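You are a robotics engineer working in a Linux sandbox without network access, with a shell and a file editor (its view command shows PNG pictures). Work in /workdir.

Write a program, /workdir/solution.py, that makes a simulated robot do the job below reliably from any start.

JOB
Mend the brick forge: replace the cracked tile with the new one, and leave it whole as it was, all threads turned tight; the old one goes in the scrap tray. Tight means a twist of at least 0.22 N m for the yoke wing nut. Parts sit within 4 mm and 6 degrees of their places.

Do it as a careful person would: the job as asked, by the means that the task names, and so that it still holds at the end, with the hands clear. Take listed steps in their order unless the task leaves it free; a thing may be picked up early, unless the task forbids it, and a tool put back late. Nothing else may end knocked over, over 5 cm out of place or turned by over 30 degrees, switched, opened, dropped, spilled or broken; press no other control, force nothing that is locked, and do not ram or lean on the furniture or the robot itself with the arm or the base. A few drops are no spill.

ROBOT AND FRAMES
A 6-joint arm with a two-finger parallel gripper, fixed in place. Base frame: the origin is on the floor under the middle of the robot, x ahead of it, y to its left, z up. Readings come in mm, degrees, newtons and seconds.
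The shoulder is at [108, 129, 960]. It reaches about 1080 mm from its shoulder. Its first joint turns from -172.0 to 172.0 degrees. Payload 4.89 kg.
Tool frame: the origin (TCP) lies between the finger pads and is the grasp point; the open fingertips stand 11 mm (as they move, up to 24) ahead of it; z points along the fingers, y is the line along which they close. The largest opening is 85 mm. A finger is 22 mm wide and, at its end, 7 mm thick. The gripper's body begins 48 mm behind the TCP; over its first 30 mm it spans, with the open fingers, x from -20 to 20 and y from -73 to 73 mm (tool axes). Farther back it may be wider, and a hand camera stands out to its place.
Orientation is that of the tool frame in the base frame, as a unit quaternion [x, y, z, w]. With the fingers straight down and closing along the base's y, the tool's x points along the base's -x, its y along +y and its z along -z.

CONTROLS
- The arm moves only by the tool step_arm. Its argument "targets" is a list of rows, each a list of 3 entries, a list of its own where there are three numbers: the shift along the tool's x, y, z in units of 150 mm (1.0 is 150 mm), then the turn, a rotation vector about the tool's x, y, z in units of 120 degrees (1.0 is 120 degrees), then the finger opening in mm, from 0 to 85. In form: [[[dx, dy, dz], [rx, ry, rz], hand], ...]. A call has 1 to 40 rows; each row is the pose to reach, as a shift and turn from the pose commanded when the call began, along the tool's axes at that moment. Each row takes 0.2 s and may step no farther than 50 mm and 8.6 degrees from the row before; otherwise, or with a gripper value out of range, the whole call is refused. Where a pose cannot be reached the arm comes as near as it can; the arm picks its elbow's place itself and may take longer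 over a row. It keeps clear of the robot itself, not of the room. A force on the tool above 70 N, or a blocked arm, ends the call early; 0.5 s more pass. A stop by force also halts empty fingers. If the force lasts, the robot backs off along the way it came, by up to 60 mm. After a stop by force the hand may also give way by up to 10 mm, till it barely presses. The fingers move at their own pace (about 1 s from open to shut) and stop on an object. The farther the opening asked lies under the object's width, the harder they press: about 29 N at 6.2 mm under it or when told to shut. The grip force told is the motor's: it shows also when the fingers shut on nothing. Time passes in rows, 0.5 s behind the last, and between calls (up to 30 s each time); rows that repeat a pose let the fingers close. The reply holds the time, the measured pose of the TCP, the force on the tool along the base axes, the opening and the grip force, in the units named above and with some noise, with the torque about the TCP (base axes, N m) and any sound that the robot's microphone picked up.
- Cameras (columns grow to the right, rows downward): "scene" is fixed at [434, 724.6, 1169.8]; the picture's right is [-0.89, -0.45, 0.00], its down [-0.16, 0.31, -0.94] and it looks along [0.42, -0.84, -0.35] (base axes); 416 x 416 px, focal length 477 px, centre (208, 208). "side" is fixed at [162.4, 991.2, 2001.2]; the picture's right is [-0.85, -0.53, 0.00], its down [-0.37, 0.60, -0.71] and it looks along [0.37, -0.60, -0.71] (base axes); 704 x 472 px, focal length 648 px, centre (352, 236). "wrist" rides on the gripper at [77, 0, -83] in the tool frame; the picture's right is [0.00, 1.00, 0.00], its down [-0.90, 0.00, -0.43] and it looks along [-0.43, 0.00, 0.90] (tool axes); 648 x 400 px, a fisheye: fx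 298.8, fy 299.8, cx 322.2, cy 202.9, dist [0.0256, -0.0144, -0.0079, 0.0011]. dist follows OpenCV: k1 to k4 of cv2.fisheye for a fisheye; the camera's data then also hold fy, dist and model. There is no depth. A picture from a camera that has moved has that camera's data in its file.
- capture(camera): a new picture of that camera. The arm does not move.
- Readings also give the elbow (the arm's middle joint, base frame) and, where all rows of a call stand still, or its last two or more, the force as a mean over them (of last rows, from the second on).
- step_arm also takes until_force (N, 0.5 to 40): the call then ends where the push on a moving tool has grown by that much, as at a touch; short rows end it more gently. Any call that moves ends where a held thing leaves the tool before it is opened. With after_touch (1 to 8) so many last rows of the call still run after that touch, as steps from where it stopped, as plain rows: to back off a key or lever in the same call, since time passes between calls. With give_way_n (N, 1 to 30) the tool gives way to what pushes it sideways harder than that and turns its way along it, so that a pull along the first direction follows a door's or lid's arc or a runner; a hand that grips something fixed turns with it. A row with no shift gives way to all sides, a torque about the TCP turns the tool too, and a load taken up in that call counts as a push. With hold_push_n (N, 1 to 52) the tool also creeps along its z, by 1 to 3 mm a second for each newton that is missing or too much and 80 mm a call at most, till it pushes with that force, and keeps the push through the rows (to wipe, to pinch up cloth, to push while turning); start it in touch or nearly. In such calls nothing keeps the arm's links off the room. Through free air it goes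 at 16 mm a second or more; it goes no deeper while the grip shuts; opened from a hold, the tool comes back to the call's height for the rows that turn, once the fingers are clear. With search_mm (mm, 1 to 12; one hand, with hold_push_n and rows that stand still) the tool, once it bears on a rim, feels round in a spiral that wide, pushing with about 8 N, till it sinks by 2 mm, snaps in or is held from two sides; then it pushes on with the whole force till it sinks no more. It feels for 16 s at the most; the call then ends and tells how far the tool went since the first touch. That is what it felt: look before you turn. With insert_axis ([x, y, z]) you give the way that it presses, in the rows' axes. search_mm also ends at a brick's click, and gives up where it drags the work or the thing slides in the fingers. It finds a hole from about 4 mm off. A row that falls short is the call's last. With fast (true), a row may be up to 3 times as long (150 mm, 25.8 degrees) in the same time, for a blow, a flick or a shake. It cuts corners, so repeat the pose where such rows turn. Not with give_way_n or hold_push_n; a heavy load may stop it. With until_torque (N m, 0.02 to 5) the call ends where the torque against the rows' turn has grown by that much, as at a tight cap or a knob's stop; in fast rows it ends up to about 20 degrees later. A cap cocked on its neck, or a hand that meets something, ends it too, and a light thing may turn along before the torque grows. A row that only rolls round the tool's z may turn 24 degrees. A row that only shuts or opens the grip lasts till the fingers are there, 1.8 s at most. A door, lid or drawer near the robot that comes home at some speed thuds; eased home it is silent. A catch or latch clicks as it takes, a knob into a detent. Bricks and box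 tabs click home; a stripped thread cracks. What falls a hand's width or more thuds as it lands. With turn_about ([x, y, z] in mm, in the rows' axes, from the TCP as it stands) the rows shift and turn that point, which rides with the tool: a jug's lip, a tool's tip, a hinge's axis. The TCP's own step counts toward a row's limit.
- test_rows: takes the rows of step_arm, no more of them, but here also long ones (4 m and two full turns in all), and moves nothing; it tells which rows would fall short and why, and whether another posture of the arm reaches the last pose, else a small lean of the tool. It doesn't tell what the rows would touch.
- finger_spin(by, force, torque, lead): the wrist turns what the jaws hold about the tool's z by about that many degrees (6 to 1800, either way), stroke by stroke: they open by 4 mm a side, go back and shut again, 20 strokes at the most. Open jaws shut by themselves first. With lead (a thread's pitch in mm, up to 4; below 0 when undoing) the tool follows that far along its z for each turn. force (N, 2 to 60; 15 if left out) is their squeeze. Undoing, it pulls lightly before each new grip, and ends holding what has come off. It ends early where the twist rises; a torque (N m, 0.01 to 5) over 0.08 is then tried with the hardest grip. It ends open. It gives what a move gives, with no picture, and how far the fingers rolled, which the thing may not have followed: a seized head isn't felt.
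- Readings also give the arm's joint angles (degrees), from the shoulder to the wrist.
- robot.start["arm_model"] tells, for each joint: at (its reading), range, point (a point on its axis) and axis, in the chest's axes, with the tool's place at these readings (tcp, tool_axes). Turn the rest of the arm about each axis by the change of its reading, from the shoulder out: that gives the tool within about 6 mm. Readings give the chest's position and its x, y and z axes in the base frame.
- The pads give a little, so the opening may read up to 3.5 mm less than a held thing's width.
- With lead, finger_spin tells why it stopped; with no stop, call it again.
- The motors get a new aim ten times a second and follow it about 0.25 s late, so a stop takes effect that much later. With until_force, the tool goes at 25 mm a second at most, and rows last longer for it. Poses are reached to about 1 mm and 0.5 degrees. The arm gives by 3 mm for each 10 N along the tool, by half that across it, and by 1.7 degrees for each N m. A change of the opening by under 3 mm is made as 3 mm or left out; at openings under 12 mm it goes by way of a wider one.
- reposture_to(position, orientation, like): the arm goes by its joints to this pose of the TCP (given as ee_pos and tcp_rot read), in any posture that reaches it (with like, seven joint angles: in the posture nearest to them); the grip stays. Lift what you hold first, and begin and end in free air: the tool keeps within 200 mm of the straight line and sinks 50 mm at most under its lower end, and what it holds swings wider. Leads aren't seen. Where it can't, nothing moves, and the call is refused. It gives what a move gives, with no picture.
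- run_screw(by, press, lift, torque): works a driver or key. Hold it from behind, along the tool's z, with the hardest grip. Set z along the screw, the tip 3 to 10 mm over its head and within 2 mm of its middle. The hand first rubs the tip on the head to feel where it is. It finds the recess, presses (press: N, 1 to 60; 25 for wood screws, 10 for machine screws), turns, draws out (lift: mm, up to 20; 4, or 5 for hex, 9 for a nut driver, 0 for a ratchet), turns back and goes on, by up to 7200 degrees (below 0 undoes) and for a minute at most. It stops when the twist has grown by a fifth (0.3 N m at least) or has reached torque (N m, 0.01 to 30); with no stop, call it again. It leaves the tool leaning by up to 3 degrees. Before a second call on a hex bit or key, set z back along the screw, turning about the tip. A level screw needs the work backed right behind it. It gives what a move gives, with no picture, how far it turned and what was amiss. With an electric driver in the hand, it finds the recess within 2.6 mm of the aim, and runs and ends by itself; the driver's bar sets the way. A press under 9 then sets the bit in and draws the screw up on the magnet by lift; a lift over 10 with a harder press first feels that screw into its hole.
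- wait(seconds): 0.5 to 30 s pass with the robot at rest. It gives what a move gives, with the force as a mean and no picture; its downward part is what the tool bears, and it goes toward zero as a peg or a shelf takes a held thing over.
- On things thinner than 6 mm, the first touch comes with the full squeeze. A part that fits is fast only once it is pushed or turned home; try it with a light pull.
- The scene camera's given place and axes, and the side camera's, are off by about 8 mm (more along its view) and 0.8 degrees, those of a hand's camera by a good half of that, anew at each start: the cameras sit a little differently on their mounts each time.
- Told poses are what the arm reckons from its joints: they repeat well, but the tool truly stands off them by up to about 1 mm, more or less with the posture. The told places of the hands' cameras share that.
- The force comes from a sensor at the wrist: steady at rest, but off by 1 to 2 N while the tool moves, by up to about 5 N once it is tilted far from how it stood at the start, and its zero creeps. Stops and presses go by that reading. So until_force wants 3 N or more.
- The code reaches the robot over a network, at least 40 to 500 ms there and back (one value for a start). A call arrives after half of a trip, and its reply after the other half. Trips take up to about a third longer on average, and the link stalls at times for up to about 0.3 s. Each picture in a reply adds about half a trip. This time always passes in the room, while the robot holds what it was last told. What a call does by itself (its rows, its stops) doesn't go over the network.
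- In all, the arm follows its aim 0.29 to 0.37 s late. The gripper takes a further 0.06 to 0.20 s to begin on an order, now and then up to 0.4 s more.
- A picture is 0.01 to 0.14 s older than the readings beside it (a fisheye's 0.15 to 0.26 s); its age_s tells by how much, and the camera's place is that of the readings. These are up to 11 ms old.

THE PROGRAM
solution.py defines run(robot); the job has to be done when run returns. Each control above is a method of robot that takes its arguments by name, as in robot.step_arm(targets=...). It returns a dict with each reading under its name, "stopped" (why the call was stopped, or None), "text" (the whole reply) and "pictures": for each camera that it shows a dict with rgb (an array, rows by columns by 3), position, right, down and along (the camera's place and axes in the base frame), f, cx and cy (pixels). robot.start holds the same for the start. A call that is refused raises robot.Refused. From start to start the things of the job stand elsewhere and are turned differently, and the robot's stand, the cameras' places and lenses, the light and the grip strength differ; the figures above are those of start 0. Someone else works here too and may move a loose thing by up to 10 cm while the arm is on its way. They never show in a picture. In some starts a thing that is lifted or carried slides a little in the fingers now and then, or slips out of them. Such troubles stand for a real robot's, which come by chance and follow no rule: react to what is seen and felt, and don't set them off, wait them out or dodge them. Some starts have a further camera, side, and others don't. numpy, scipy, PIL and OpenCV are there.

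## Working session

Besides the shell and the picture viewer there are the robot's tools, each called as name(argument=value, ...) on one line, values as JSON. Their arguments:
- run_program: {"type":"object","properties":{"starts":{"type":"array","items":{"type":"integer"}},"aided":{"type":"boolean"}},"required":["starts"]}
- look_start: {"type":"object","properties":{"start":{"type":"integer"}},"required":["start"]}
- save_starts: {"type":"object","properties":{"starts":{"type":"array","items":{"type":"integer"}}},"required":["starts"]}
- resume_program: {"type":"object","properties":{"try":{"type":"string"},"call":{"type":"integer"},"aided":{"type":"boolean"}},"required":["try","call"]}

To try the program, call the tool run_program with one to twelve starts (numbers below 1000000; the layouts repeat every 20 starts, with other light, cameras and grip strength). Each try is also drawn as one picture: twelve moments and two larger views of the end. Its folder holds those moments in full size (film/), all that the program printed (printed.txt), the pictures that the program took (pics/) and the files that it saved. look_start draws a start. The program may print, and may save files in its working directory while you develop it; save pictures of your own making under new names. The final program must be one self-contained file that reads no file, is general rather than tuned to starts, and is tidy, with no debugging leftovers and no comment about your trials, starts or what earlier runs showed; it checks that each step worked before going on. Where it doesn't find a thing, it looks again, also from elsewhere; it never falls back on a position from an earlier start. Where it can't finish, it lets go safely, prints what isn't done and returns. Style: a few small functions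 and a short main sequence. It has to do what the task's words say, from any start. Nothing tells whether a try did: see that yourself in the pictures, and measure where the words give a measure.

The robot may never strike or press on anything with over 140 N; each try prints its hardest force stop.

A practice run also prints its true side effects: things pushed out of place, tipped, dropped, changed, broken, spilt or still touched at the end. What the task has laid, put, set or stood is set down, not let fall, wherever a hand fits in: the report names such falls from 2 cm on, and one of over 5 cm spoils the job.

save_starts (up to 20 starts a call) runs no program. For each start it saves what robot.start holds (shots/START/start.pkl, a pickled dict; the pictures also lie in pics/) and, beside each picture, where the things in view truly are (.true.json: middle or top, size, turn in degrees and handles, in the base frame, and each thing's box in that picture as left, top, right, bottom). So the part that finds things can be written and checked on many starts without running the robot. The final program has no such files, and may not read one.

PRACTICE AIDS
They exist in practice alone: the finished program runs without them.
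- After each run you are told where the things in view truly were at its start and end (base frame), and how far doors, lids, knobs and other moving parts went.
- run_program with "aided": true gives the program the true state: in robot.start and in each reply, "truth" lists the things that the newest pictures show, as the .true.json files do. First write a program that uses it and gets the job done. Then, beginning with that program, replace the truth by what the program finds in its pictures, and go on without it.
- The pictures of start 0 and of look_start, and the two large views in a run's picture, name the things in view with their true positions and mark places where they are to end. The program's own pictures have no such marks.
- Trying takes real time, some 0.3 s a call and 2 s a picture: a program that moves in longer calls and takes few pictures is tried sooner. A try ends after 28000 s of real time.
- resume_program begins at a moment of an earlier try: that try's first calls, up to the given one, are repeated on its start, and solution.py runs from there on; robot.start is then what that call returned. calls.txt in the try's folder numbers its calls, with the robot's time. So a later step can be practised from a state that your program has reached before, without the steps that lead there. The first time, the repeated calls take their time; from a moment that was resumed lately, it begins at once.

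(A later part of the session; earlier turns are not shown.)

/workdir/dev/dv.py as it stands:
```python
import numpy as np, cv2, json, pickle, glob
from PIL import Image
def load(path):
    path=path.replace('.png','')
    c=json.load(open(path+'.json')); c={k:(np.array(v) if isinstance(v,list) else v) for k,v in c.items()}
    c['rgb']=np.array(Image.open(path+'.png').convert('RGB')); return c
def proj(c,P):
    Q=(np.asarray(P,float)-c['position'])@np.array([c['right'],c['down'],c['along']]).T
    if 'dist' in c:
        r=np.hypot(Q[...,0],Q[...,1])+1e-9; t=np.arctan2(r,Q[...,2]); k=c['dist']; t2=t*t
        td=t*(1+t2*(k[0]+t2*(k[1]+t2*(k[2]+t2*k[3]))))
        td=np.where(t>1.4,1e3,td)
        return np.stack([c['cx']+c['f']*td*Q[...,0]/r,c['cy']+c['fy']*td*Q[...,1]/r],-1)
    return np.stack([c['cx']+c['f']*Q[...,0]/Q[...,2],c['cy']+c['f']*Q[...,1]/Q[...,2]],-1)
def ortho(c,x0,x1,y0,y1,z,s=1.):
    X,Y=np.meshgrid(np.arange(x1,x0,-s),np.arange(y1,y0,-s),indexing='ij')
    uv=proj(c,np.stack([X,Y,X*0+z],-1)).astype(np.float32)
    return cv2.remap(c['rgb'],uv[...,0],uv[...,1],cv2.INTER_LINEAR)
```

View /tmp/a.png

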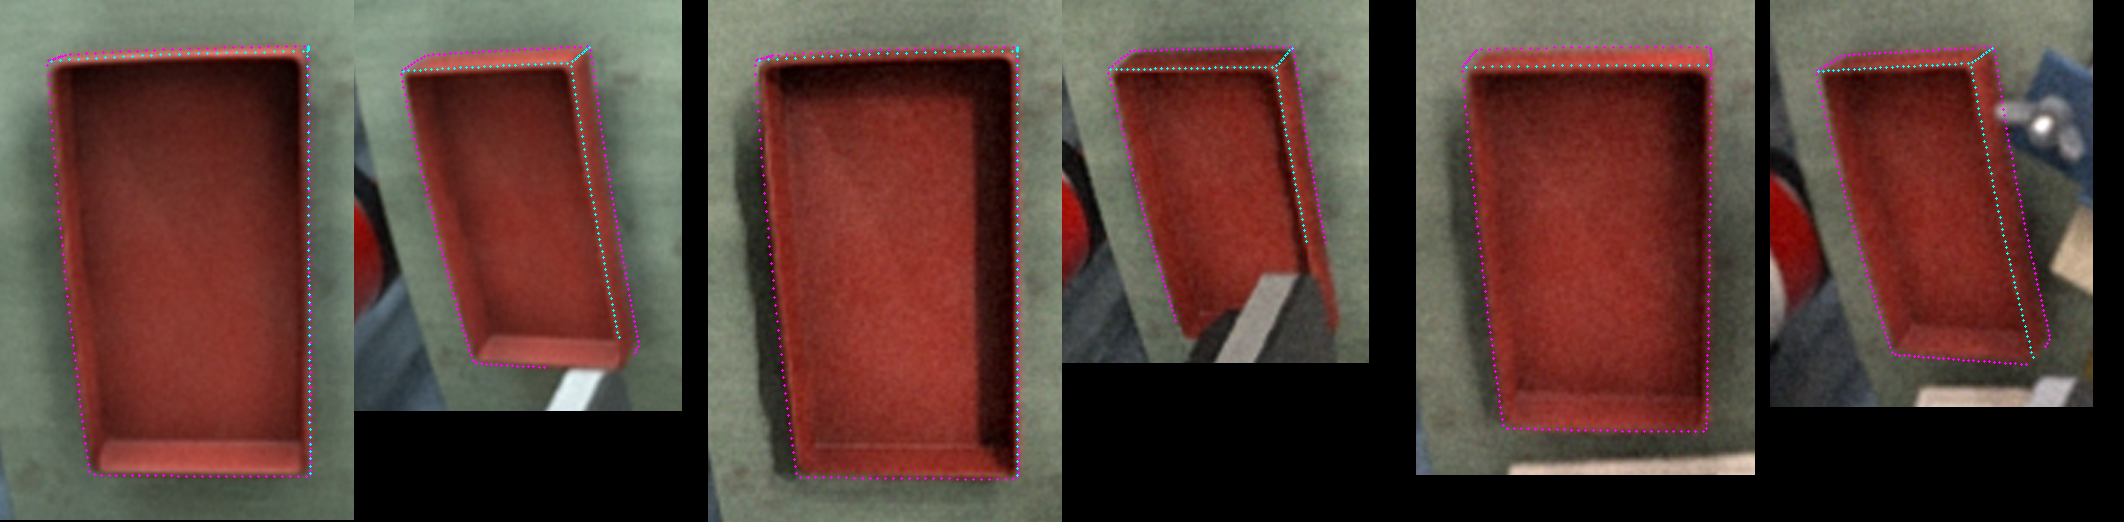

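```bash
cd /workdir; wc -l src/*.py; cat src/p1_shapes.py
```

```text
  172 src/p1_shapes.py
  193 src/p2_view.py
   94 src/p3_arm.py
   60 src/p4_bench.py
  107 src/p5_shop.py
  626 total
"""Mend the brick forge: strip it down, swap the cracked tile and build it up again."""
from functools import cache

import cv2
import numpy as np
from scipy.spatial import ConvexHull
from scipy.spatial.transform import Rotation


# ---------------------------------------------------------------- poses (4 x 4, mm and degrees)

def pose(x=0., y=0., z=0., yaw=0.):
    return twist([x, y, z, 0, 0, yaw])


def twist(step):
    """The pose of a shift and a rotation vector."""
    T = np.eye(4)
    T[:3, :3] = Rotation.from_rotvec(np.array(step[3:], float), degrees=True).as_matrix()
    T[:3, 3] = step[:3]
    return T


def untwist(T):
    return np.r_[T[:3, 3], Rotation.from_matrix(T[:3, :3]).as_rotvec(degrees=True)]


def apply(T, points):
    return np.asarray(points, float) @ T[:3, :3].T + T[:3, 3]


def raised(T, height):
    return pose(z=height) @ T


def yaw_of(T):
    return np.degrees(np.arctan2(T[1, 0] - T[0, 1], T[0, 0] + T[1, 1]))


def tilt_of(T):
    return np.degrees(np.arccos(np.clip(T[2, 2], -1, 1)))


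def wrap(angle, period=360):
    return (angle + period / 2) % period - period / 2


inv = np.linalg.inv
DOWN = np.diag([-1., 1., -1., 1.])      # fingers down, closing along y, camera towards -x


# ---------------------------------------------------------------- shapes of the parts

def box(xs, ys, zs):
    return np.array([[x, y, z] for x in xs for y in ys for z in zs], float)


def ring(radius, z, y=0., sides=24):
    a = np.arange(sides) * 2 * np.pi / sides
    return np.c_[radius * np.cos(a), y + radius * np.sin(a), np.full(sides, z)]


def tube(radius, zs, y=0., sides=24):
    return np.vstack([ring(radius, z, y, sides) for z in zs])


class Shape:
    """Convex solids and drawn rims, sampled along their edges."""

    def __init__(self, solids, rims=(), spacing=4.):
        self.solids, self.rims = solids, rims
        hulls = [ConvexHull(s) for s in solids]
        self.planes = [np.unique(h.equations.round(6), axis=0) for h in hulls]
        edges = [(*h.points[np.delete(h.simplices[i], k)], h.equations[i, :3], h.equations[j, :3])
                 for h in hulls for (i, k), j in np.ndenumerate(h.neighbors)
                 if i < j and h.equations[i, :3] @ h.equations[j, :3] < .9999]
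        edges += [(a, b, (0, 0, 1), (0, 0, 1)) for rim in rims for a, b in zip(rim, np.roll(rim, 1, 0))]
        rows = []
        for a, b, n1, n2 in edges:
            length = np.linalg.norm(b - a)
            count = max(1, round(length / spacing))
            rows += [(a + (b - a) * (k + .5) / count, (b - a) / length, n1, n2) for k in range(count)]
        p, _, n1, n2 = np.moveaxis(np.array(rows), 1, 0)
        seam = self.holds(p + .3 * n1 - .1 * n2) | self.holds(p + .3 * n2 - .1 * n1)
        self.points, self.tangents, self.n1, self.n2 = np.moveaxis(np.array(rows)[~seam], 1, 0)
        self.corners = np.vstack(solids)
        self.radius = np.hypot(*self.corners[:, :2].T).max()
        self.height = self.corners[:, 2].max()

    def holds(self, points):
        return np.any([(points @ e[:, :3].T + e[:, 3]).max(1) < 0 for e in self.planes], 0)

    def hides(self, points, eye, grow):
        """Which points the shape, grown by a margin, hides from the eye."""
        hidden = np.zeros(len(points), bool)
        for e in self.planes:
            speed = (eye - points) @ e[:, :3].T + 1e-9
            cross = -(points @ e[:, :3].T + e[:, 3] - grow) / speed
            hidden |= np.where(speed < 0, cross, 0).max(1) < np.where(speed > 0, cross, 1).min(1)
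        return hidden


def fingertip(opening):
    """How far the fingertips stand ahead of the TCP."""
    return np.sqrt(57.1 ** 2 - (opening / 2 - 4.9) ** 2) - 32


@cache
def hand_shape(opening, whole=True):
    """The gripper in the tool frame; the whole hand includes the wrist and the camera."""
    half, tip = opening / 2, fingertip(opening)
    pad = box((-11, 11), (half, half + 7), (tip - 38, tip))
    finger = np.vstack([box((-8, 8), (half + 1, half + 11), [tip - 5]),
                        box((-14, 14), (half + 1, half + 16), [tip - 32])])
    links = np.vstack([box((-14, 14), (half + 3, half + 16), [tip - 32]), box((-14, 14), [half + 33], [tip - 43]),
                       box((-20, 20), (half + 3, half + 14), [tip - 55]), box((-20, 20), (12, 70), [-80])])
    solids = [s * (1, side, 1) for s in (pad, finger, links) for side in (-1, 1)]
    solids.append(box((-30, 30), (-45, 45), (-90, -62)))
    if whole:
        solids += [tube(45, (-150, -75), sides=12), box((35, 100), (-25, 25), (-110, -66))]
    return Shape(solids, spacing=12)


PAD_SIDES = Shape([box((10.9, 11), (43.9 * s, 49 * s), (-27.1, 7.1)) for s in (-1, 1)], spacing=2)
WING = np.array([[x, y, z] for x in (-2, 2)
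                 for y, z in [(7, 1), (14.5, 7), (19.5, 15), (19.5, 20), (17, 22), (12, 18), (7, 12)]])
TILE = Shape([box((-75, 75), (-29, 29), (0, 20))])
NUT = Shape([tube(8.5, (0, 12)), WING, WING * (1, -1, 1)], [ring(4.1, 12, sides=16)], spacing=1.5)
BACK = Shape([box((-14, 14), (-22, 22), (0, 58))], spacing=2.5)
ROOF = Shape([box((-75, 75), (-55, 55), (0, 24)), tube(15, (24, 60))], [ring(11, 60)])
TRAY = Shape([box((-98.5, 98.5), (-53.5, 53.5), (0, 30))])
YOKE = Shape([box((-23, 23), (-95, 95), (0, 5)), *[box((20 * s, 23 * s), (-55, 55), (0, 18)) for s in (-1, 1)]],
             [ring(5.5, 5, -80, 12), ring(5.5, 5, 80, 12), ring(16.5, 5)])
FRAME = Shape([box((-90, 90), (-95, 95), (20, 26)), box((-125, -82), (-40, 40), (42, 46)),
               tube(4, (26, 156), -80, 12), tube(4, (26, 156), 80, 12)])
BURNER = Shape([tube(20, (140, 142)), np.vstack([ring(10, 104), tube(21, (124, 140))]), tube(3.5, (142, 162), sides=6),
                np.vstack([ring(8.5, 0), tube(10, (4, 104))]), tube(18.3, (52, 60), sides=6)], spacing=3)


def wall_shape(side):
    return Shape([box((-75, 75), (-16, 16), (21.5, 80)), box((-75, 75), (-9 * side, 16 * side), (0, 21.5))])


# Log ratios red/green and blue/green beyond the bench's, their tolerance, and the range of relative brightness.
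GREEN, GREY, DARK = (0, 0, .06, .15, 3), (.1, .12, .08, .1, 4), (.12, .05, .08, .1, .8)
CREAM, TAN, BROWN = (.13, .02, .07, .6, 4), (.31, -.24, .12, .6, 4), (.33, -.14, .12, .15, 1)
BLUE, RED, BRASS = (-.15, .33, .16, .1, 2), (.95, -.04, .35, .05, 2), (.31, -.7, .25, .2, 3)


class Part:
    """A thing of the job. Its origin is the middle of its foot; its first solid bears its colour."""

    def __init__(self, name, shape, colour, seat=None, entry=0, grip=None, width=0, opening=0, period=180):
        self.name, self.shape, self.colour, self.period = name, shape, colour, period
        self.seat, self.entry = seat, entry                  # its pose in the forge; how deep it goes in
        self.grip = None if grip is None else grip @ DOWN    # the tool's pose in its own frame
        self.width, self.opening = width, opening            # of the fingers, holding it and before
        self.pose = self.spot = None                         # where it is; its spot on the bench
        self.seated = False


def forge_parts():
    """The loose parts in building order. The forge's x runs from its mouth to its back."""
    return [Part('cracked tile', TILE, BROWN, pose(0, 0, 26), 20, pose(z=25), 58, 68),
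            Part('left wall', wall_shape(1), CREAM, pose(0, 39.7, 26), 20, pose(-30, 0, 76), 32, 46, 360),
            Part('right wall', wall_shape(-1), CREAM, pose(0, -39.7, 26), 20, pose(-30, 0, 76), 32, 46, 360),
            Part('back brick', BACK, CREAM, pose(60.5, 0, 46), 60, pose(0, 0, 58, 90), 28, 44),
            Part('roof', ROOF, CREAM, pose(0, 0, 106), 0, pose(z=56), 30, 50),
            Part('yoke', YOKE, BLUE, pose(0, 0, 130), 36, pose(0, 0, 25, 90), 46, 62),
            Part('left wing nut', NUT, GREY, pose(0, 80, 135), 21, pose(0, 0, 26, 90), 16.5, 32),
            Part('right wing nut', NUT, GREY, pose(0, -80, 135), 21, pose(0, 0, 26, 90), 16.5, 32),
            Part('burner', BURNER, BRASS, pose(0, 0, 114), 52, pose(z=131), 42, 70, 60)]
```

```bash
cd /workdir; cat src/p2_view.py src/p3_arm.py
```

```text
# ---------------------------------------------------------------- pictures

def sample(image, pixels):
    pixels = np.asarray(pixels, np.float32)
    return cv2.remap(image, pixels[..., 0], pixels[..., 1], cv2.INTER_LINEAR)


def grid(xs, ys, z):
    return np.stack([*np.meshgrid(xs, ys, indexing='ij'), np.full((len(xs), len(ys)), z)], -1)


def grown(image, cells):
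    return cv2.dilate(image, cv2.getStructuringElement(cv2.MORPH_ELLIPSE, (2 * cells + 1,) * 2))


class Camera:
    """The wrist camera's pose on the tool, and the bench's hue in its pictures."""

    def __init__(self, shot, tool):
        told = np.eye(4)
        told[:3, :3] = Rotation.from_matrix(np.c_[shot['right'], shot['down'], shot['along']]).as_matrix()
        told[:3, 3] = shot['position']
        self.mount = inv(tool) @ told
        self.tint = None

    def nudged(self, step):
        mount = twist([0, 0, 0, *step[3:]]) @ self.mount
        mount[:3, 3] = self.mount[:3, 3] + step[:3]
        return mount

    def balance(self, view):
        """Take the commonest green in a view for the bench's."""
        hues = view.hue[(view.rgb[..., 1] > 60) & (view.hue.sum(2) < -.1)]
        counts, reds, blues = np.histogram2d(*hues.T, bins=60, range=[(-.4, .2)] * 2)
        i, j = np.unravel_index(cv2.GaussianBlur(counts, (0, 0), 1.5).argmax(), counts.shape)
        self.tint = np.array([reds[i], blues[j]]) + .005


class View:
    """One picture of the wrist camera, with the pose of the tool that took it."""

    def __init__(self, camera, shot, tool, opening):
        self.camera, self.shot, self.tool = camera, shot, tool
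        self.hand = hand_shape(round(np.clip(opening, 0, 85)), False)
        self.rgb = cv2.GaussianBlur(np.asarray(shot['rgb'], np.float32), (0, 0), .6)
        logs = np.log(cv2.GaussianBlur(self.rgb, (0, 0), 1) + 4)
        self.hue = logs[..., ::2] - logs[..., 1:2]

    @property
    def eye(self):
        return apply(self.tool, self.camera.mount[:3, 3])

    def project(self, points):
        s, q = self.shot, apply(inv(self.tool @ self.camera.mount), points)
        radius = np.hypot(q[..., 0], q[..., 1]) + 1e-9
        angle = np.minimum(np.arctan2(radius, q[..., 2]), 1.5)
        scale = angle * np.polyval([*s['dist'][::-1], 1], angle ** 2) / radius
        return q[..., :2] * scale[..., None] * (s['f'], s['fy']) + (s['cx'], s['cy'])

    def sees(self, points, screens):
        """Which points lie inside the picture, behind neither the hand nor the screens (shape, pose)."""
        half = np.array(self.rgb.shape[1::-1]) / 2
        off = self.project(points) - half
        seen = (abs(off[..., 1]) < half[1] - 5) & (np.hypot(off[..., 0], off[..., 1]) < half[0] - 6)
        for shape, T in screens:
            grow = 1.5 if shape is self.hand else -.25
            seen[seen] = ~shape.hides(apply(inv(T), points[seen]), apply(inv(T), self.eye), grow)
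        return seen

    def likeness(self, colour):
        """For each pixel, from 0 to 1, how well it has the colour."""
        red, blue, tolerance, darkest, brightest = colour
        hue, green = self.hue - self.camera.tint, self.rgb[..., 1]
        bench = green[(np.linalg.norm(hue, axis=2) < .04) & (green > 30)]
        brightness = green / (np.median(bench) if len(bench) > 2000 else 100)
        miss = np.linalg.norm(hue - (red, blue), axis=2) / tolerance
        return np.float32(((brightness > darkest) & (brightness < brightest)) / (1 + miss ** 4))

    def outline(self, shape, T, screens):
        """The shape's edge samples in sight: points, tangents and whether they are its silhouette."""
        sight = apply(inv(T), self.eye) - shape.points
        front1, front2 = (sight * shape.n1).sum(1) > 0, (sight * shape.n2).sum(1) > 0
        bend = (shape.n1 * shape.n2).sum(1)
        keep = (front1 != front2) | (front1 & ((bend < .6) | (bend == 1)))
        hand = [] if shape is PAD_SIDES else [(self.hand, self.tool)]
        keep[keep] = self.sees(apply(T, shape.points[keep]), [(shape, T), *hand, *screens])
        return shape.points[keep], shape.tangents[keep], ((front1 != front2) | (bend == 1))[keep]

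    def edges(self, points, tangents, window, slide):
        """The picture's edge near each sample: pixel, normal, miss and contrast. All may slide together."""
        pixels = self.project(points)
        along = self.project(points + tangents) - pixels
        along /= np.linalg.norm(along, axis=1, keepdims=True) + 1e-9
        normal, each = along[:, ::-1] * (1, -1), np.arange(len(points))
        steps = np.arange(-2 * window - slide - 1.5, 2 * window + slide + 1.6, .5)
        line = pixels[:, None] + normal[:, None] * steps[:, None]
        colours = sum(sample(self.rgb, line + k * along[:, None]) for k in (-1, 0, 1)) / 3
        slope = np.linalg.norm(colours[:, 2:] - colours[:, :-2], axis=2) / np.sqrt(colours[:, 1:-1].mean(2) + 10)
        low, mid, high, steps = slope[:, :-2], slope[:, 1:-1], slope[:, 2:], steps[2:-2]
        shifts = np.mgrid[-slide:slide + 1, -slide:slide + 1].reshape(2, -1)
        shifts = shifts[:, np.hypot(*shifts) <= slide]
        gains = cv2.GaussianBlur(np.minimum(mid, 1.5), (9, 1), 0)
        gains = gains[each[:, None], np.rint(2 * (normal @ shifts - steps[0])).astype(int)].sum(0)
        centre = normal @ shifts[:, (gains * (1 - .1 * np.hypot(*shifts) / (slide + 1))).argmax()]
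        peaks = np.where((mid >= low) & (mid >= high), mid, 0)
        best = each, (peaks * np.exp(-.5 * ((steps - centre[:, None]) / window) ** 2)).argmax(1)
        shift = steps[best[1]] + .25 * np.clip((high - low) / (2 * mid - low - high + 1e-6), -1, 1)[best]
        return pixels + normal * shift[:, None], normal, shift - centre, peaks[best]


def fit(views, shape, screens, model, slack, slide=0):
    """Lay a shape's edges on those in the views. model(q, view) is its pose, slack the spread of q.

    Returns q and the share of the silhouette that lies on an edge."""
    q, share = np.zeros(len(slack)), 0
    for window, reach in [(4, slide), (3, slide // 2), (2, slide // 4), (1.5, 0), (1, 0), (1, 0)][0 if slide else 2:]:
        matches, hits = [], []
        for view in views:
            T = model(q, view)
            points, tangents, silhouette = view.outline(shape, T, screens)
            if silhouette.sum() >= 12:
                pixels, normal, miss, contrast = view.edges(apply(T, points), tangents @ T[:3, :3].T, window, reach)
                weight = np.minimum(contrast / 1.2, 1) / np.hypot(1, 2 * miss / window) * 15 / np.sqrt(len(miss) + 20)
                matches.append((view, points, pixels, normal * weight[:, None]))
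                hits += list(((abs(miss) < 1) & (contrast > .45))[silhouette])
        if not matches:
            return q, 0

        def misses(q):
            return np.concatenate([q / slack] + [((view.project(apply(model(q, view), points)) - pixels) * pull).sum(1)
                                                 for view, points, pixels, pull in matches])
        now = misses(q)
        slopes = np.transpose([misses(q + step) - now for step in 1e-3 * np.eye(len(q))]) / 1e-3
        q, share = q - np.linalg.lstsq(slopes, now, rcond=None)[0], np.mean(hits)
    return q, share


RESTING, FREE = np.array([5, 5, .2, .03, .03, 5]), np.array([5, 5, 3, 2, 2, 5])


def refine(view, part, guess, screens, slack=RESTING, slide=6):
    """The part's pose near a guess, and from 0 to 1 how well edges and colour bear it out."""
    q, share = fit([view], part.shape, screens, lambda q, _: guess @ twist(q), slack, slide)
    T = guess @ twist(q)
    return T, min(share, 1.3 * coloured(view, part, T, screens))


def coloured(view, part, T, screens):
    """The share of the part's face in sight that has its colour."""
    solid = part.shape.solids[0]
    top = solid[solid[:, 2] == solid[:, 2].max()]
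    inner = np.random.default_rng(0).dirichlet(np.full(len(top), 2 / len(top)), 200) @ top
    points = apply(T, inner)
    points = points[view.sees(points, [(part.shape, T), (view.hand, view.tool), *screens])]
    return sample(view.likeness(part.colour), view.project(points)[None]).mean() if len(points) > 15 else 1


def candidates(view, part, around, radius, screens, count=3):
    """Poses at the height of a given one, and within a radius of it, where a patch has the part's colour and form."""
    solid, cell = part.shape.solids[0], 2.5 if part.shape.radius > 40 else 1.25
    solids = [solid] if part.shape is not NUT else part.shape.solids
    top, pad = around[2, 3] + solid[:, 2].max(), int((part.shape.radius + 30) / cell)
    steps = cell * np.arange(-pad - int(radius / cell), pad + int(radius / cell) + 1)
    plane = grid(around[0, 3] + steps, around[1, 3] + steps, top)
    picture = 2 * sample(view.likeness(part.colour), view.project(plane)) - 1
    picture[~view.sees(plane, [(view.hand, view.tool), *screens])] = 0
    yaws, scores = yaw_of(around) + np.arange(-90, min(part.period, 180) - 90, 6), []
    for yaw in yaws:
        patch = np.zeros((2 * pad + 1,) * 2, np.uint8)
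        for corners in solids:
            rays = apply(pose(*around[:3, 3], yaw), corners) - view.eye
            spots = (view.eye + rays * (top - view.eye[2]) / rays[:, 2:] - around[:3, 3])[:, 1::-1] / cell + pad
            cv2.fillConvexPoly(patch, cv2.convexHull(np.int32(np.rint(spots))), 1)
        border = grown(patch, 4) - patch
        scores.append(cv2.matchTemplate(picture, np.float32(patch / patch.sum() - border / border.sum()), cv2.TM_CCORR))
    best, turn, found = np.max(scores, 0), np.argmax(scores, 0), []
    while len(found) < count and best.max() > .5:
        i, j = np.unravel_index(best.argmax(), best.shape)
        found.append(pose(*plane[i + pad, j + pad, :2], around[2, 3], yaws[turn[i, j]]))
        cv2.circle(best, (int(j), int(i)), 10, 0, -1)
    return found


def search(view, part, around, radius, screens):
    """The likeliest pose of a part that stands within a radius of a given pose, and its score."""
    guesses = [closer for rough in candidates(view, part, around, radius, screens)
               for closer in candidates(view, part, rough, 20, screens, 1)]
    found = [refine(view, part, guess, screens) for guess in guesses]
    T, score = max(found, key=lambda f: f[1], default=(around, 0))
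    turn = yaw_of(T) - yaw_of(around)
    return T @ pose(yaw=wrap(turn, min(part.period, 180)) - turn), score


# ---------------------------------------------------------------- the arm

class Trouble(Exception):
    """The job cannot go on."""


STILL = None                            # a step in which the arm stands
AXIS = np.array([60., 0.])              # where the first joint's axis stands


def overreach(T, shifts=np.zeros(2)):
    """How far a pose of the tool, shifted sideways, lies beyond the arm's reach."""
    wrist = apply(T, (0, 0, -242))
    reach = np.hypot(np.sqrt(817 ** 2 - (wrist[2] - 960) ** 2) + 100, 127)
    return np.linalg.norm(wrist[:2] + shifts - AXIS, axis=-1) - reach


def reachable(T):
    outward = (T[:2, 3] - AXIS) / np.linalg.norm(T[:2, 3] - AXIS)
    return pose(*-outward * max(0, overreach(T) + 6)) @ T


def bearing(T):
    """The tool's yaw at this place with the last joint in the middle of its range."""
    x, y = T[:2, 3] - AXIS
    return np.degrees(np.arctan2(y, x) - np.arcsin(127 / np.hypot(x, y)))


def heading(T):
    return yaw_of(T @ DOWN)


def between(a, b, pace, roll):
    """Poses of the tool from a to b, never turning through the back."""
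    ends = [np.r_[T[:3, 3], heading(T), untwist(pose(yaw=-heading(T)) @ T @ DOWN)[3:]] for T in (a, b)]
    change = ends[1] - ends[0]
    shift, lean = np.linalg.norm(change[:3]), np.linalg.norm(change[4:])
    count = int(np.ceil(max(shift / pace, (abs(change[3]) + lean) / (roll if shift + lean < 1e-4 else 8), 1) - 1e-6))
    return [pose(*v[:4]) @ twist([0, 0, 0, *v[4:]]) @ DOWN for v in np.linspace(*ends, count + 1)[1:]]


class Arm:
    def __init__(self, robot):
        self.robot, self.opening = robot, 85
        self.read(robot.start)
        self.aim = self.tool
        self.camera = Camera(robot.start['pictures']['wrist'], self.tool)

    def read(self, reply):
        self.reply, self.width = reply, reply['gripper_width']
        self.tool = pose(*reply['ee_pos'])
        self.tool[:3, :3] = Rotation.from_quat(reply['tcp_rot']).as_matrix()

    def move(self, *steps, pace=42, roll=22.5, **stops):
        """Go through poses, finger openings and stills. False if the arm was stopped."""
        rows, here = [], self.aim
        for step in steps:
            if isinstance(step, np.ndarray):
                rows += [(reachable(T), self.opening) for T in between(here, step, pace, roll)]
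                here = step
            else:
                self.opening = self.opening if step is STILL else step
                rows.append((rows[-1][0] if rows else here, self.opening))
        return all(self.send(rows[k:k + 40], **stops) for k in range(0, len(rows), 40))

    def send(self, rows, **stops):
        targets, last = [], np.zeros(3)
        for T, opening in rows:
            shift, turn = np.split(untwist(inv(self.aim) @ T), 2)
            last = turn * (1 - 360 / np.linalg.norm(turn)) if np.linalg.norm(turn - last) > 180 else turn
            targets.append([list(shift / 150), list(last / 120), float(opening)])
        self.read(self.robot.step_arm(targets=targets, **stops))
        done = not self.reply['stopped'] and 'out of reach' not in self.reply['text']
        self.aim = rows[-1][0] if done and 'hold_push_n' not in stops else self.tool
        return done

    def ease(self, goal, force, tries=1):
        """Go slowly to a pose until something resists; further tries yield to what pushed sideways."""
        for _ in range(tries):
            before = self.tool[2, 3]
            if self.move(goal, pace=4, until_force=force):
                return True
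            goal = pose(*self.aim[:2, 3], goal[2, 3]) @ pose(*-goal[:3, 3]) @ goal
            if abs(self.tool[2, 3] - before) < 1 or abs(self.tool[2, 3] - goal[2, 3]) < 4:
                break
        return False

    def look(self):
        reply = self.robot.capture(camera='wrist')
        self.read(reply)
        self.aim = self.aim @ twist(.3 * untwist(inv(self.aim) @ self.tool))
        return View(self.camera, reply['pictures']['wrist'], self.tool, self.width)
```

```bash
cd /workdir; cat src/p4_bench.py src/p5_shop.py; cat dev/lab.py dev/t10.py
```

```text
# ---------------------------------------------------------------- room on the bench

class Bench:
    """A map of the bench top round the forge."""
    CELL = 4

    def __init__(self, forge, views, parts):
        x, y, self.z = forge[:3, 3]
        self.ground = grid(x + np.arange(-400, 400, self.CELL), y + np.arange(-560, 560, self.CELL), self.z)
        green = np.any([self.bare(view) & view.sees(self.ground, [(view.hand, view.tool)]) for view in views], 0)
        known = self.skyline([(p.shape, p.pose) for p in parts], 12) > self.z
        labels = cv2.connectedComponents(cv2.medianBlur(np.uint8(green | known), 5))[1]
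        self.clear = labels == labels[self.cells(forge[:3, 3])]
        self.front = np.arange(len(labels))[:, None] < np.median(self.clear.argmax(0)[self.clear.any(0)]) + 1

    def bare(self, view):
        return sample(view.likeness(GREEN), view.project(self.ground)) > .5

    def cells(self, points):
        index = np.rint((points[..., :2] - self.ground[0, 0, :2]) / self.CELL).astype(int)
        return index[..., 0].clip(0, self.ground.shape[0] - 1), index[..., 1].clip(0, self.ground.shape[1] - 1)

    def skyline(self, bodies, margin):
        """For each cell the top of the bodies (shape, pose) within a margin."""
        tops = np.full(self.ground.shape[:2], self.z, np.float32)
        for corners in sorted((apply(T, s) for shape, T in bodies for s in shape.solids), key=lambda c: c[:, 2].max()):
            cv2.fillConvexPoly(tops, cv2.convexHull(np.int32(np.c_[self.cells(corners)[::-1]])), corners[:, 2].max())
        return grown(tops, round(margin / self.CELL))

    def safe_height(self, points, poses, bodies):
        """The least height of the tool at which points that ride with it clear everything along the poses."""
        tops = np.maximum(self.skyline(bodies, 12), self.z + 105 * ~(self.clear | self.front))
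        return max((tops[self.cells(apply(T, points))] - points @ T[2, :3]).max() for T in poses) + 18

    def spot(self, part, bodies, hands, near, margin):
        """The nearest free pose for a part where its hand, and those of the others, have room."""
        cells = round(margin / self.CELL)
        tops = self.skyline(bodies, margin)
        taken = (grown(np.uint8(~self.clear), cells) > 0) | (tops > self.z)
        tops[grown(np.uint8(~(self.clear | self.front)), 1) > 0] = np.inf
        tops[tops <= self.z] = -np.inf
        ceiling = np.full(tops.shape, 1e4, np.float32)
        np.minimum.at(ceiling, self.cells(hands), hands[:, 2])
        ceiling = -grown(-ceiling, max(cells, 2))
        body = np.vstack([part.shape.points[k::7] * (f, f, 1) for k, f in enumerate((1, 1, .7, .4, .1))] + [part.shape.corners])
        hand = apply(part.grip, hand_shape(part.opening).points[::2])
        found = []
        for yaw in np.arange(-90, 91, 15):
            T = pose(0, 0, self.z, yaw - heading(part.grip))
            places = self.ground[::2, ::2][~taken[::2, ::2]] * (1, 1, 0)
            places = places[overreach(raised(T @ part.grip, 60), places[:, :2]) < -20]
            points = places[:, None] + apply(T, body)
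            places = places[~(taken[self.cells(points)] | (ceiling[self.cells(points)] < points[..., 2] + 8)).any(1)]
            points = places[:, None] + apply(T, hand)
            places = places[(tops[self.cells(points)] < points[..., 2] - 8).all(1)]
            found += [(np.linalg.norm(p[:2] - near[:2]) + abs(yaw) / 4, pose(*p) @ T)
                      for p in sorted(places, key=lambda p: np.linalg.norm(p[:2] - near[:2]))[:1]]
        return min(found, key=lambda f: f[0], default=(0, None))[1]


# ---------------------------------------------------------------- finding things

SURE = .6                               # the score from which a thing counts as seen


class Shop:
    """All that is known about the work."""

    def __init__(self, robot):
        self.arm, self.bench, self.held, self.hold = Arm(robot), None, None, None
        self.stack = forge_parts()
        self.old_tile, _, _, _, self.roof, self.yoke, *self.nuts, self.burner = self.stack
        self.new_tile = forge_parts()[0]
        self.new_tile.name, self.new_tile.colour = 'new tile', TAN
        self.frame, self.tray = Part('frame', FRAME, DARK, pose()), Part('scrap tray', TRAY, RED)
        self.parts = [self.frame, self.tray, self.new_tile, *self.stack]

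    def bodies(self, *but):
        return [(p.shape, p.pose) for p in self.parts if p.pose is not None and p not in (self.held, *but)]

    def seat(self, part):
        base = self.roof if part is self.burner and self.roof.seated else self.frame
        return base.pose @ inv(base.seat) @ part.seat

    def shift(self, part, T):
        """Note a part's pose; what sits in the frame goes with the frame."""
        for rider in [p for p in self.parts if p.seated and part is self.frame]:
            rider.pose = T @ inv(part.pose) @ rider.pose
        part.pose = T


def find_forge(shop):
    """The forge's rough pose, by its blue yoke."""
    for y in (60, -200, 320):
        shop.arm.move(raised(shop.arm.aim, 1120 - shop.arm.aim[2, 3]), 85, pose(660, y, 1120) @ DOWN, STILL, STILL)
        view = shop.arm.look()
        shop.arm.camera.balance(view)
        T, score = max((search(view, shop.yoke, pose(750, y, z), 260, []) for z in range(780, 961, 20)), key=lambda f: f[1])
        if score > SURE:
            return pose(*T[:2, 3], T[2, 3] - shop.yoke.seat[2, 3], wrap(yaw_of(T), 180)), view
    raise Trouble('the forge was not found')


def calibrate(shop, forge, views):
    """Fit the forge and the camera's mount to views from all round; the open pads give the mount's height."""
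    camera = shop.arm.camera
    whole = Shape([apply(p.seat, s) for p in (shop.frame, shop.roof, shop.yoke) for s in p.shape.solids])
    for slide in (28, 16, 8, 4):
        def model(q, view):
            mount = camera.nudged([*q[6:8], 0, *q[8:]])
            return view.tool @ camera.mount @ inv(view.tool @ mount) @ forge @ twist(q[:6])
        screens = [(p.shape, forge @ p.seat) for p in shop.stack if p not in (shop.roof, shop.yoke)]
        q, score = fit(views, whole, screens, model, np.array([9, 9, 9, .01, .01, 5, 9, 9, 1, 1, 1]), slide)
        forge, camera.mount = forge @ twist(q[:6]), camera.nudged([*q[6:8], 0, *q[8:]])
    fits = [(z, *fit(views[:3], PAD_SIDES, [], lambda q, view: view.tool @ pose(*q + (0, 0, z)), np.array([.5, .5, 3])))
            for z in range(-14, 15, 2)]
    z, q, pads = max(fits, key=lambda f: f[2])
    if min(score, pads) < SURE:
        raise Trouble('the camera could not be calibrated')
    camera.mount = raised(camera.mount, -z - q[2])
    return pose(*forge[:2, 3], forge[2, 3] + z + q[2], yaw_of(forge))


def survey(shop, views=None):
    forge, view = find_forge(shop)
    views = [view]
    for x, y, yaw in [(-60, -170, 0), (-30, 0, 80), (0, 0, 0), (-30, 0, -80), (-90, 200, 0)]:
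        shop.arm.move(pose(*forge[:3, 3] + (x, y, 325), yaw) @ DOWN, STILL, STILL)
        views.append(shop.arm.look())
    take_stock(shop, calibrate(shop, forge, views), views)


def take_stock(shop, forge, views):
    """Place all parts, and map the bench."""
    shop.frame.pose = forge
    for part in shop.stack:
        if abs(heading(forge @ part.seat @ part.grip) - bearing(forge)) > 90 and part.period == 180:
            part.seat = part.seat @ pose(yaw=180)
        part.pose, part.seated = forge @ part.seat, True
    for part in (shop.tray, shop.new_tile):
        T, score = max((search(view, part, pose(*forge[:3, 3]), 420, shop.bodies()) for view in views[:2] + views[-1:]),
                       key=lambda f: f[1])
        if score < SURE:
            raise Trouble(f'the {part.name} was not found')
        part.pose = T
    shop.bench = Bench(forge, views, [p for p in shop.parts])


def choose_spot(shop, part, margin):
    """Keep a spot on the bench for a part, clear of all that stands or is yet to stand there."""
    others = [(p, T) for p in shop.parts if p is not part for T in (p.pose, p.spot) if T is not None]
    others += [(p, shop.seat(p)) for p in shop.stack] + [(shop.old_tile, shop.tray.pose)]
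    hands = np.vstack([apply(T @ p.grip, hand_shape(p.opening).points) for p, T in others if p.grip is not None])
    part.spot = shop.bench.spot(part, [(p.shape, T) for p, T in others], hands, shop.frame.pose[:3, 3], margin)
    return part.spot is not None


def plan_spots(shop):
    parts = sorted(shop.stack[1:], key=lambda p: -p.shape.radius - p.shape.height * (p is shop.burner))
    for margin in (24, 16, 12, 8):
        for part in parts:
            part.spot = None
        if all(choose_spot(shop, part, margin) for part in parts):
            return margin
    raise Trouble('there is no room for the parts on the bench')
import sys, json, glob, pickle, os, time
import numpy as np, cv2
from PIL import Image
for f in sorted(glob.glob('/workdir/src/p[0-9]*.py')): exec(compile(open(f).read(), f, 'exec'))
from dv import load
np.set_printoptions(precision=2,suppress=True,linewidth=220)
def toT(p,q):
    T=np.eye(4); T[:3,:3]=Rotation.from_quat(q).as_matrix(); T[:3,3]=p; return T
def survey_views(s):
    d=pickle.load(open(f'/workdir/shots/{s}/start.pkl','rb'))
    cam=Camera(d['pictures']['wrist'],toT(d['ee_pos'],d['tcp_rot']))
    log=pickle.load(open(f'/workdir/runs/011_start{s}/log.pkl','rb'))
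    fs=sorted(glob.glob(f'/workdir/runs/011_start{s}/pics/*wrist.png'))[1:]
    views=[View(cam,load(f),toT(l[0],l[1]),l[2]) for l,f in zip(log,fs)]
    cam.balance(views[0])
    return cam,views,{t['name']:t for t in log[0][3]}
def draw(v,items,scale=3,crop=None,gain=1.,hand=False):
    im=np.clip(np.asarray(v.shot['rgb'],float)*gain,0,255).astype(np.uint8)
    im=cv2.resize(im,None,fx=scale,fy=scale,interpolation=cv2.INTER_CUBIC); allp=[]
    for i,(s,T) in enumerate(items):
        p,t,sil=v.outline(s,T,[o for j,o in enumerate(items) if j!=i])
        if not len(p): continue
        px=v.project(apply(T,p)); allp.append(px)
        for q,b in zip(px,sil):
            cv2.circle(im,tuple(np.round((q+.5)*scale-.5).astype(int)),1 if scale>1.6 else 0,(255,0,255) if b else (0,255,255),-1)
    if hand:
        for s in v.hand.solids:
            h=Shape([s],spacing=2); px=v.project(apply(v.tool,h.points))
            for q in px: cv2.circle(im,tuple(np.round((q+.5)*scale-.5).astype(int)),0,(255,255,0),-1)
    if crop is True and allp:
        a=np.vstack(allp); crop=(*(a.min(0)-15).clip(0),*(a.max(0)+15))
    if crop is not None and crop is not True:
        x0,y0,x1,y1=[int(c*scale) for c in crop]; im=im[y0:y1,x0:x1]
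    return im
def tile(ims,nc,path='/tmp/a.png'):
    h=max(i.shape[0] for i in ims); w=max(i.shape[1] for i in ims); W=np.zeros((h*((len(ims)+nc-1)//nc),w*nc,3),np.uint8)
    for k,i in enumerate(ims): W[h*(k//nc):h*(k//nc)+i.shape[0],w*(k%nc):w*(k%nc)+i.shape[1]]=i
    Image.fromarray(W).save(path)
STARTS=[0,1,2,3,4,5,7,10,12,13,14,19]
from lab import *
class R: pass
ims=[]
for s in [int(a) for a in sys.argv[1:]] or STARTS:
    cam,views,T=survey_views(s); r=R(); r.start=pickle.load(open(f'/workdir/shots/{s}/start.pkl','rb'))
    shop=Shop(r); shop.arm.camera=cam; t0=time.time(); it=iter(views)
    shop.arm.move=lambda *a,**k:True; shop.arm.look=lambda:next(it)
    forge,v=find_forge(shop); z0=forge[2,3]; t1=time.time()
    forge=calibrate(shop,forge,views[:6]); t2=time.time()
    take_stock(shop,forge,views[:6]); t3=time.time()
    try: m=plan_spots(shop)
    except Trouble: m=0
    t4=time.time()
    print(s,'z0',z0.round(),forge[:3,3]-[*T['roof brick']['centre'][:2],740],round(yaw_of(forge)-T['roof brick']['yaw']-90,2),cam.mount[:3,3],'tile',shop.new_tile.pose[:2,3]-T['new tile']['centre'][:2],'margin',m,np.diff([t0,t1,t2,t3,t4]),flush=True)
    b=shop.bench; im=np.zeros((*b.clear.shape,3),np.uint8); im[b.front[:,0]]=(40,40,70); im[b.clear]=(90,130,90)
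    im[b.skyline(shop.bodies(),0)>b.z]=(160,160,160)
    for p in shop.stack:
        if p.spot is not None:
            im[b.skyline([(p.shape,p.spot)],0)>b.z]=(250,200,100); h=apply(p.spot@p.grip,hand_shape(p.opening).corners); h=h[h[:,2]<(p.spot@p.grip)[2,3]+30]; im[b.cells(h)]=(255,0,0)
    ims.append(cv2.resize(im[::-1,::-1][40:190,20:260],None,fx=2,fy=2,interpolation=cv2.INTER_NEAREST))
    pickle.dump((cam.mount,forge),open(f'/tmp/cal{s}.pkl','wb'))
tile(ims,4)
```

View /workdir/start0/pics/000_side.png

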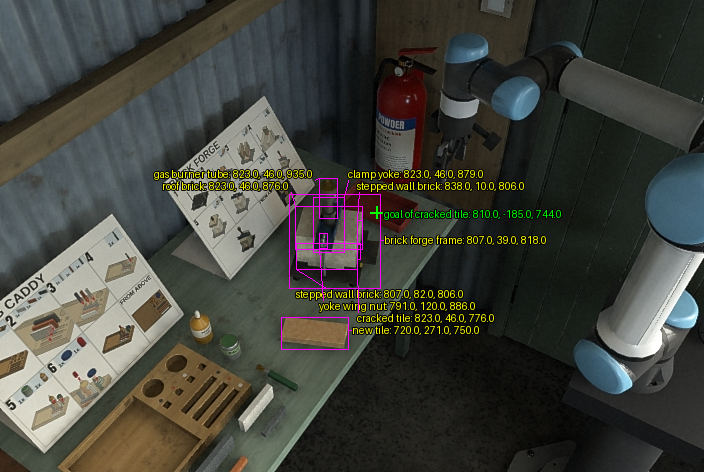

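```bash
cd /workdir/dev; time python3 t10.py 0 1 2 3 4 5 7 12
```

```text
0 z0 730.0 [ 0.24  0.15 -0.98] 0.21 [ 80.4   -0.05 -84.92] tile [-0.73  0.14] margin 8 [ 3.82  1.47  8.53 14.48]
1 z0 730.0 [-0.48  0.81 -0.24] -0.31 [ 78.32  -1.96 -85.77] tile [-1.12  0.73] margin 0 [3.77 1.33 7.98 0.02]
2 z0 730.0 [ 0.38  0.13 -0.85] 0.35 [ 82.45   0.41 -83.47] tile [-0.06  0.66] margin 0 [3.84 1.51 8.58 0.02]
3 z0 730.0 [ 0.04  0.38 -0.17] -0.39 [ 79.11  -1.64 -87.28] tile [-0.89  0.54] margin 0 [3.92 1.59 8.41 0.02]
4 z0 730.0 [ 0.61  0.21 -0.74] -0.11 [ 74.65  10.13 -84.27] tile [-0.69  1.96] margin 0 [4.05 1.51 8.84 0.01]
5 z0 730.0 [ 0.28  0.33 -0.95] -0.04 [ 71.26   0.31 -77.31] tile [-1.06  0.98] margin 0 [3.72 1.37 7.58 0.02]
7 z0 730.0 [-0.43 -0.5  -0.75] 0.03 [ 68.79   1.65 -83.32] tile [-1.18  3.19] margin 0 [3.7  1.42 7.67 0.01]
12 z0 730.0 [ 0.25  0.49 -0.75] 0.48 [ 73.44   1.88 -86.54] tile [-1.32  1.05] margin 0 [3.97 1.53 8.19 0.02]
real	2m4.530s
user	3m40.437s
sys	0m4.589s
```

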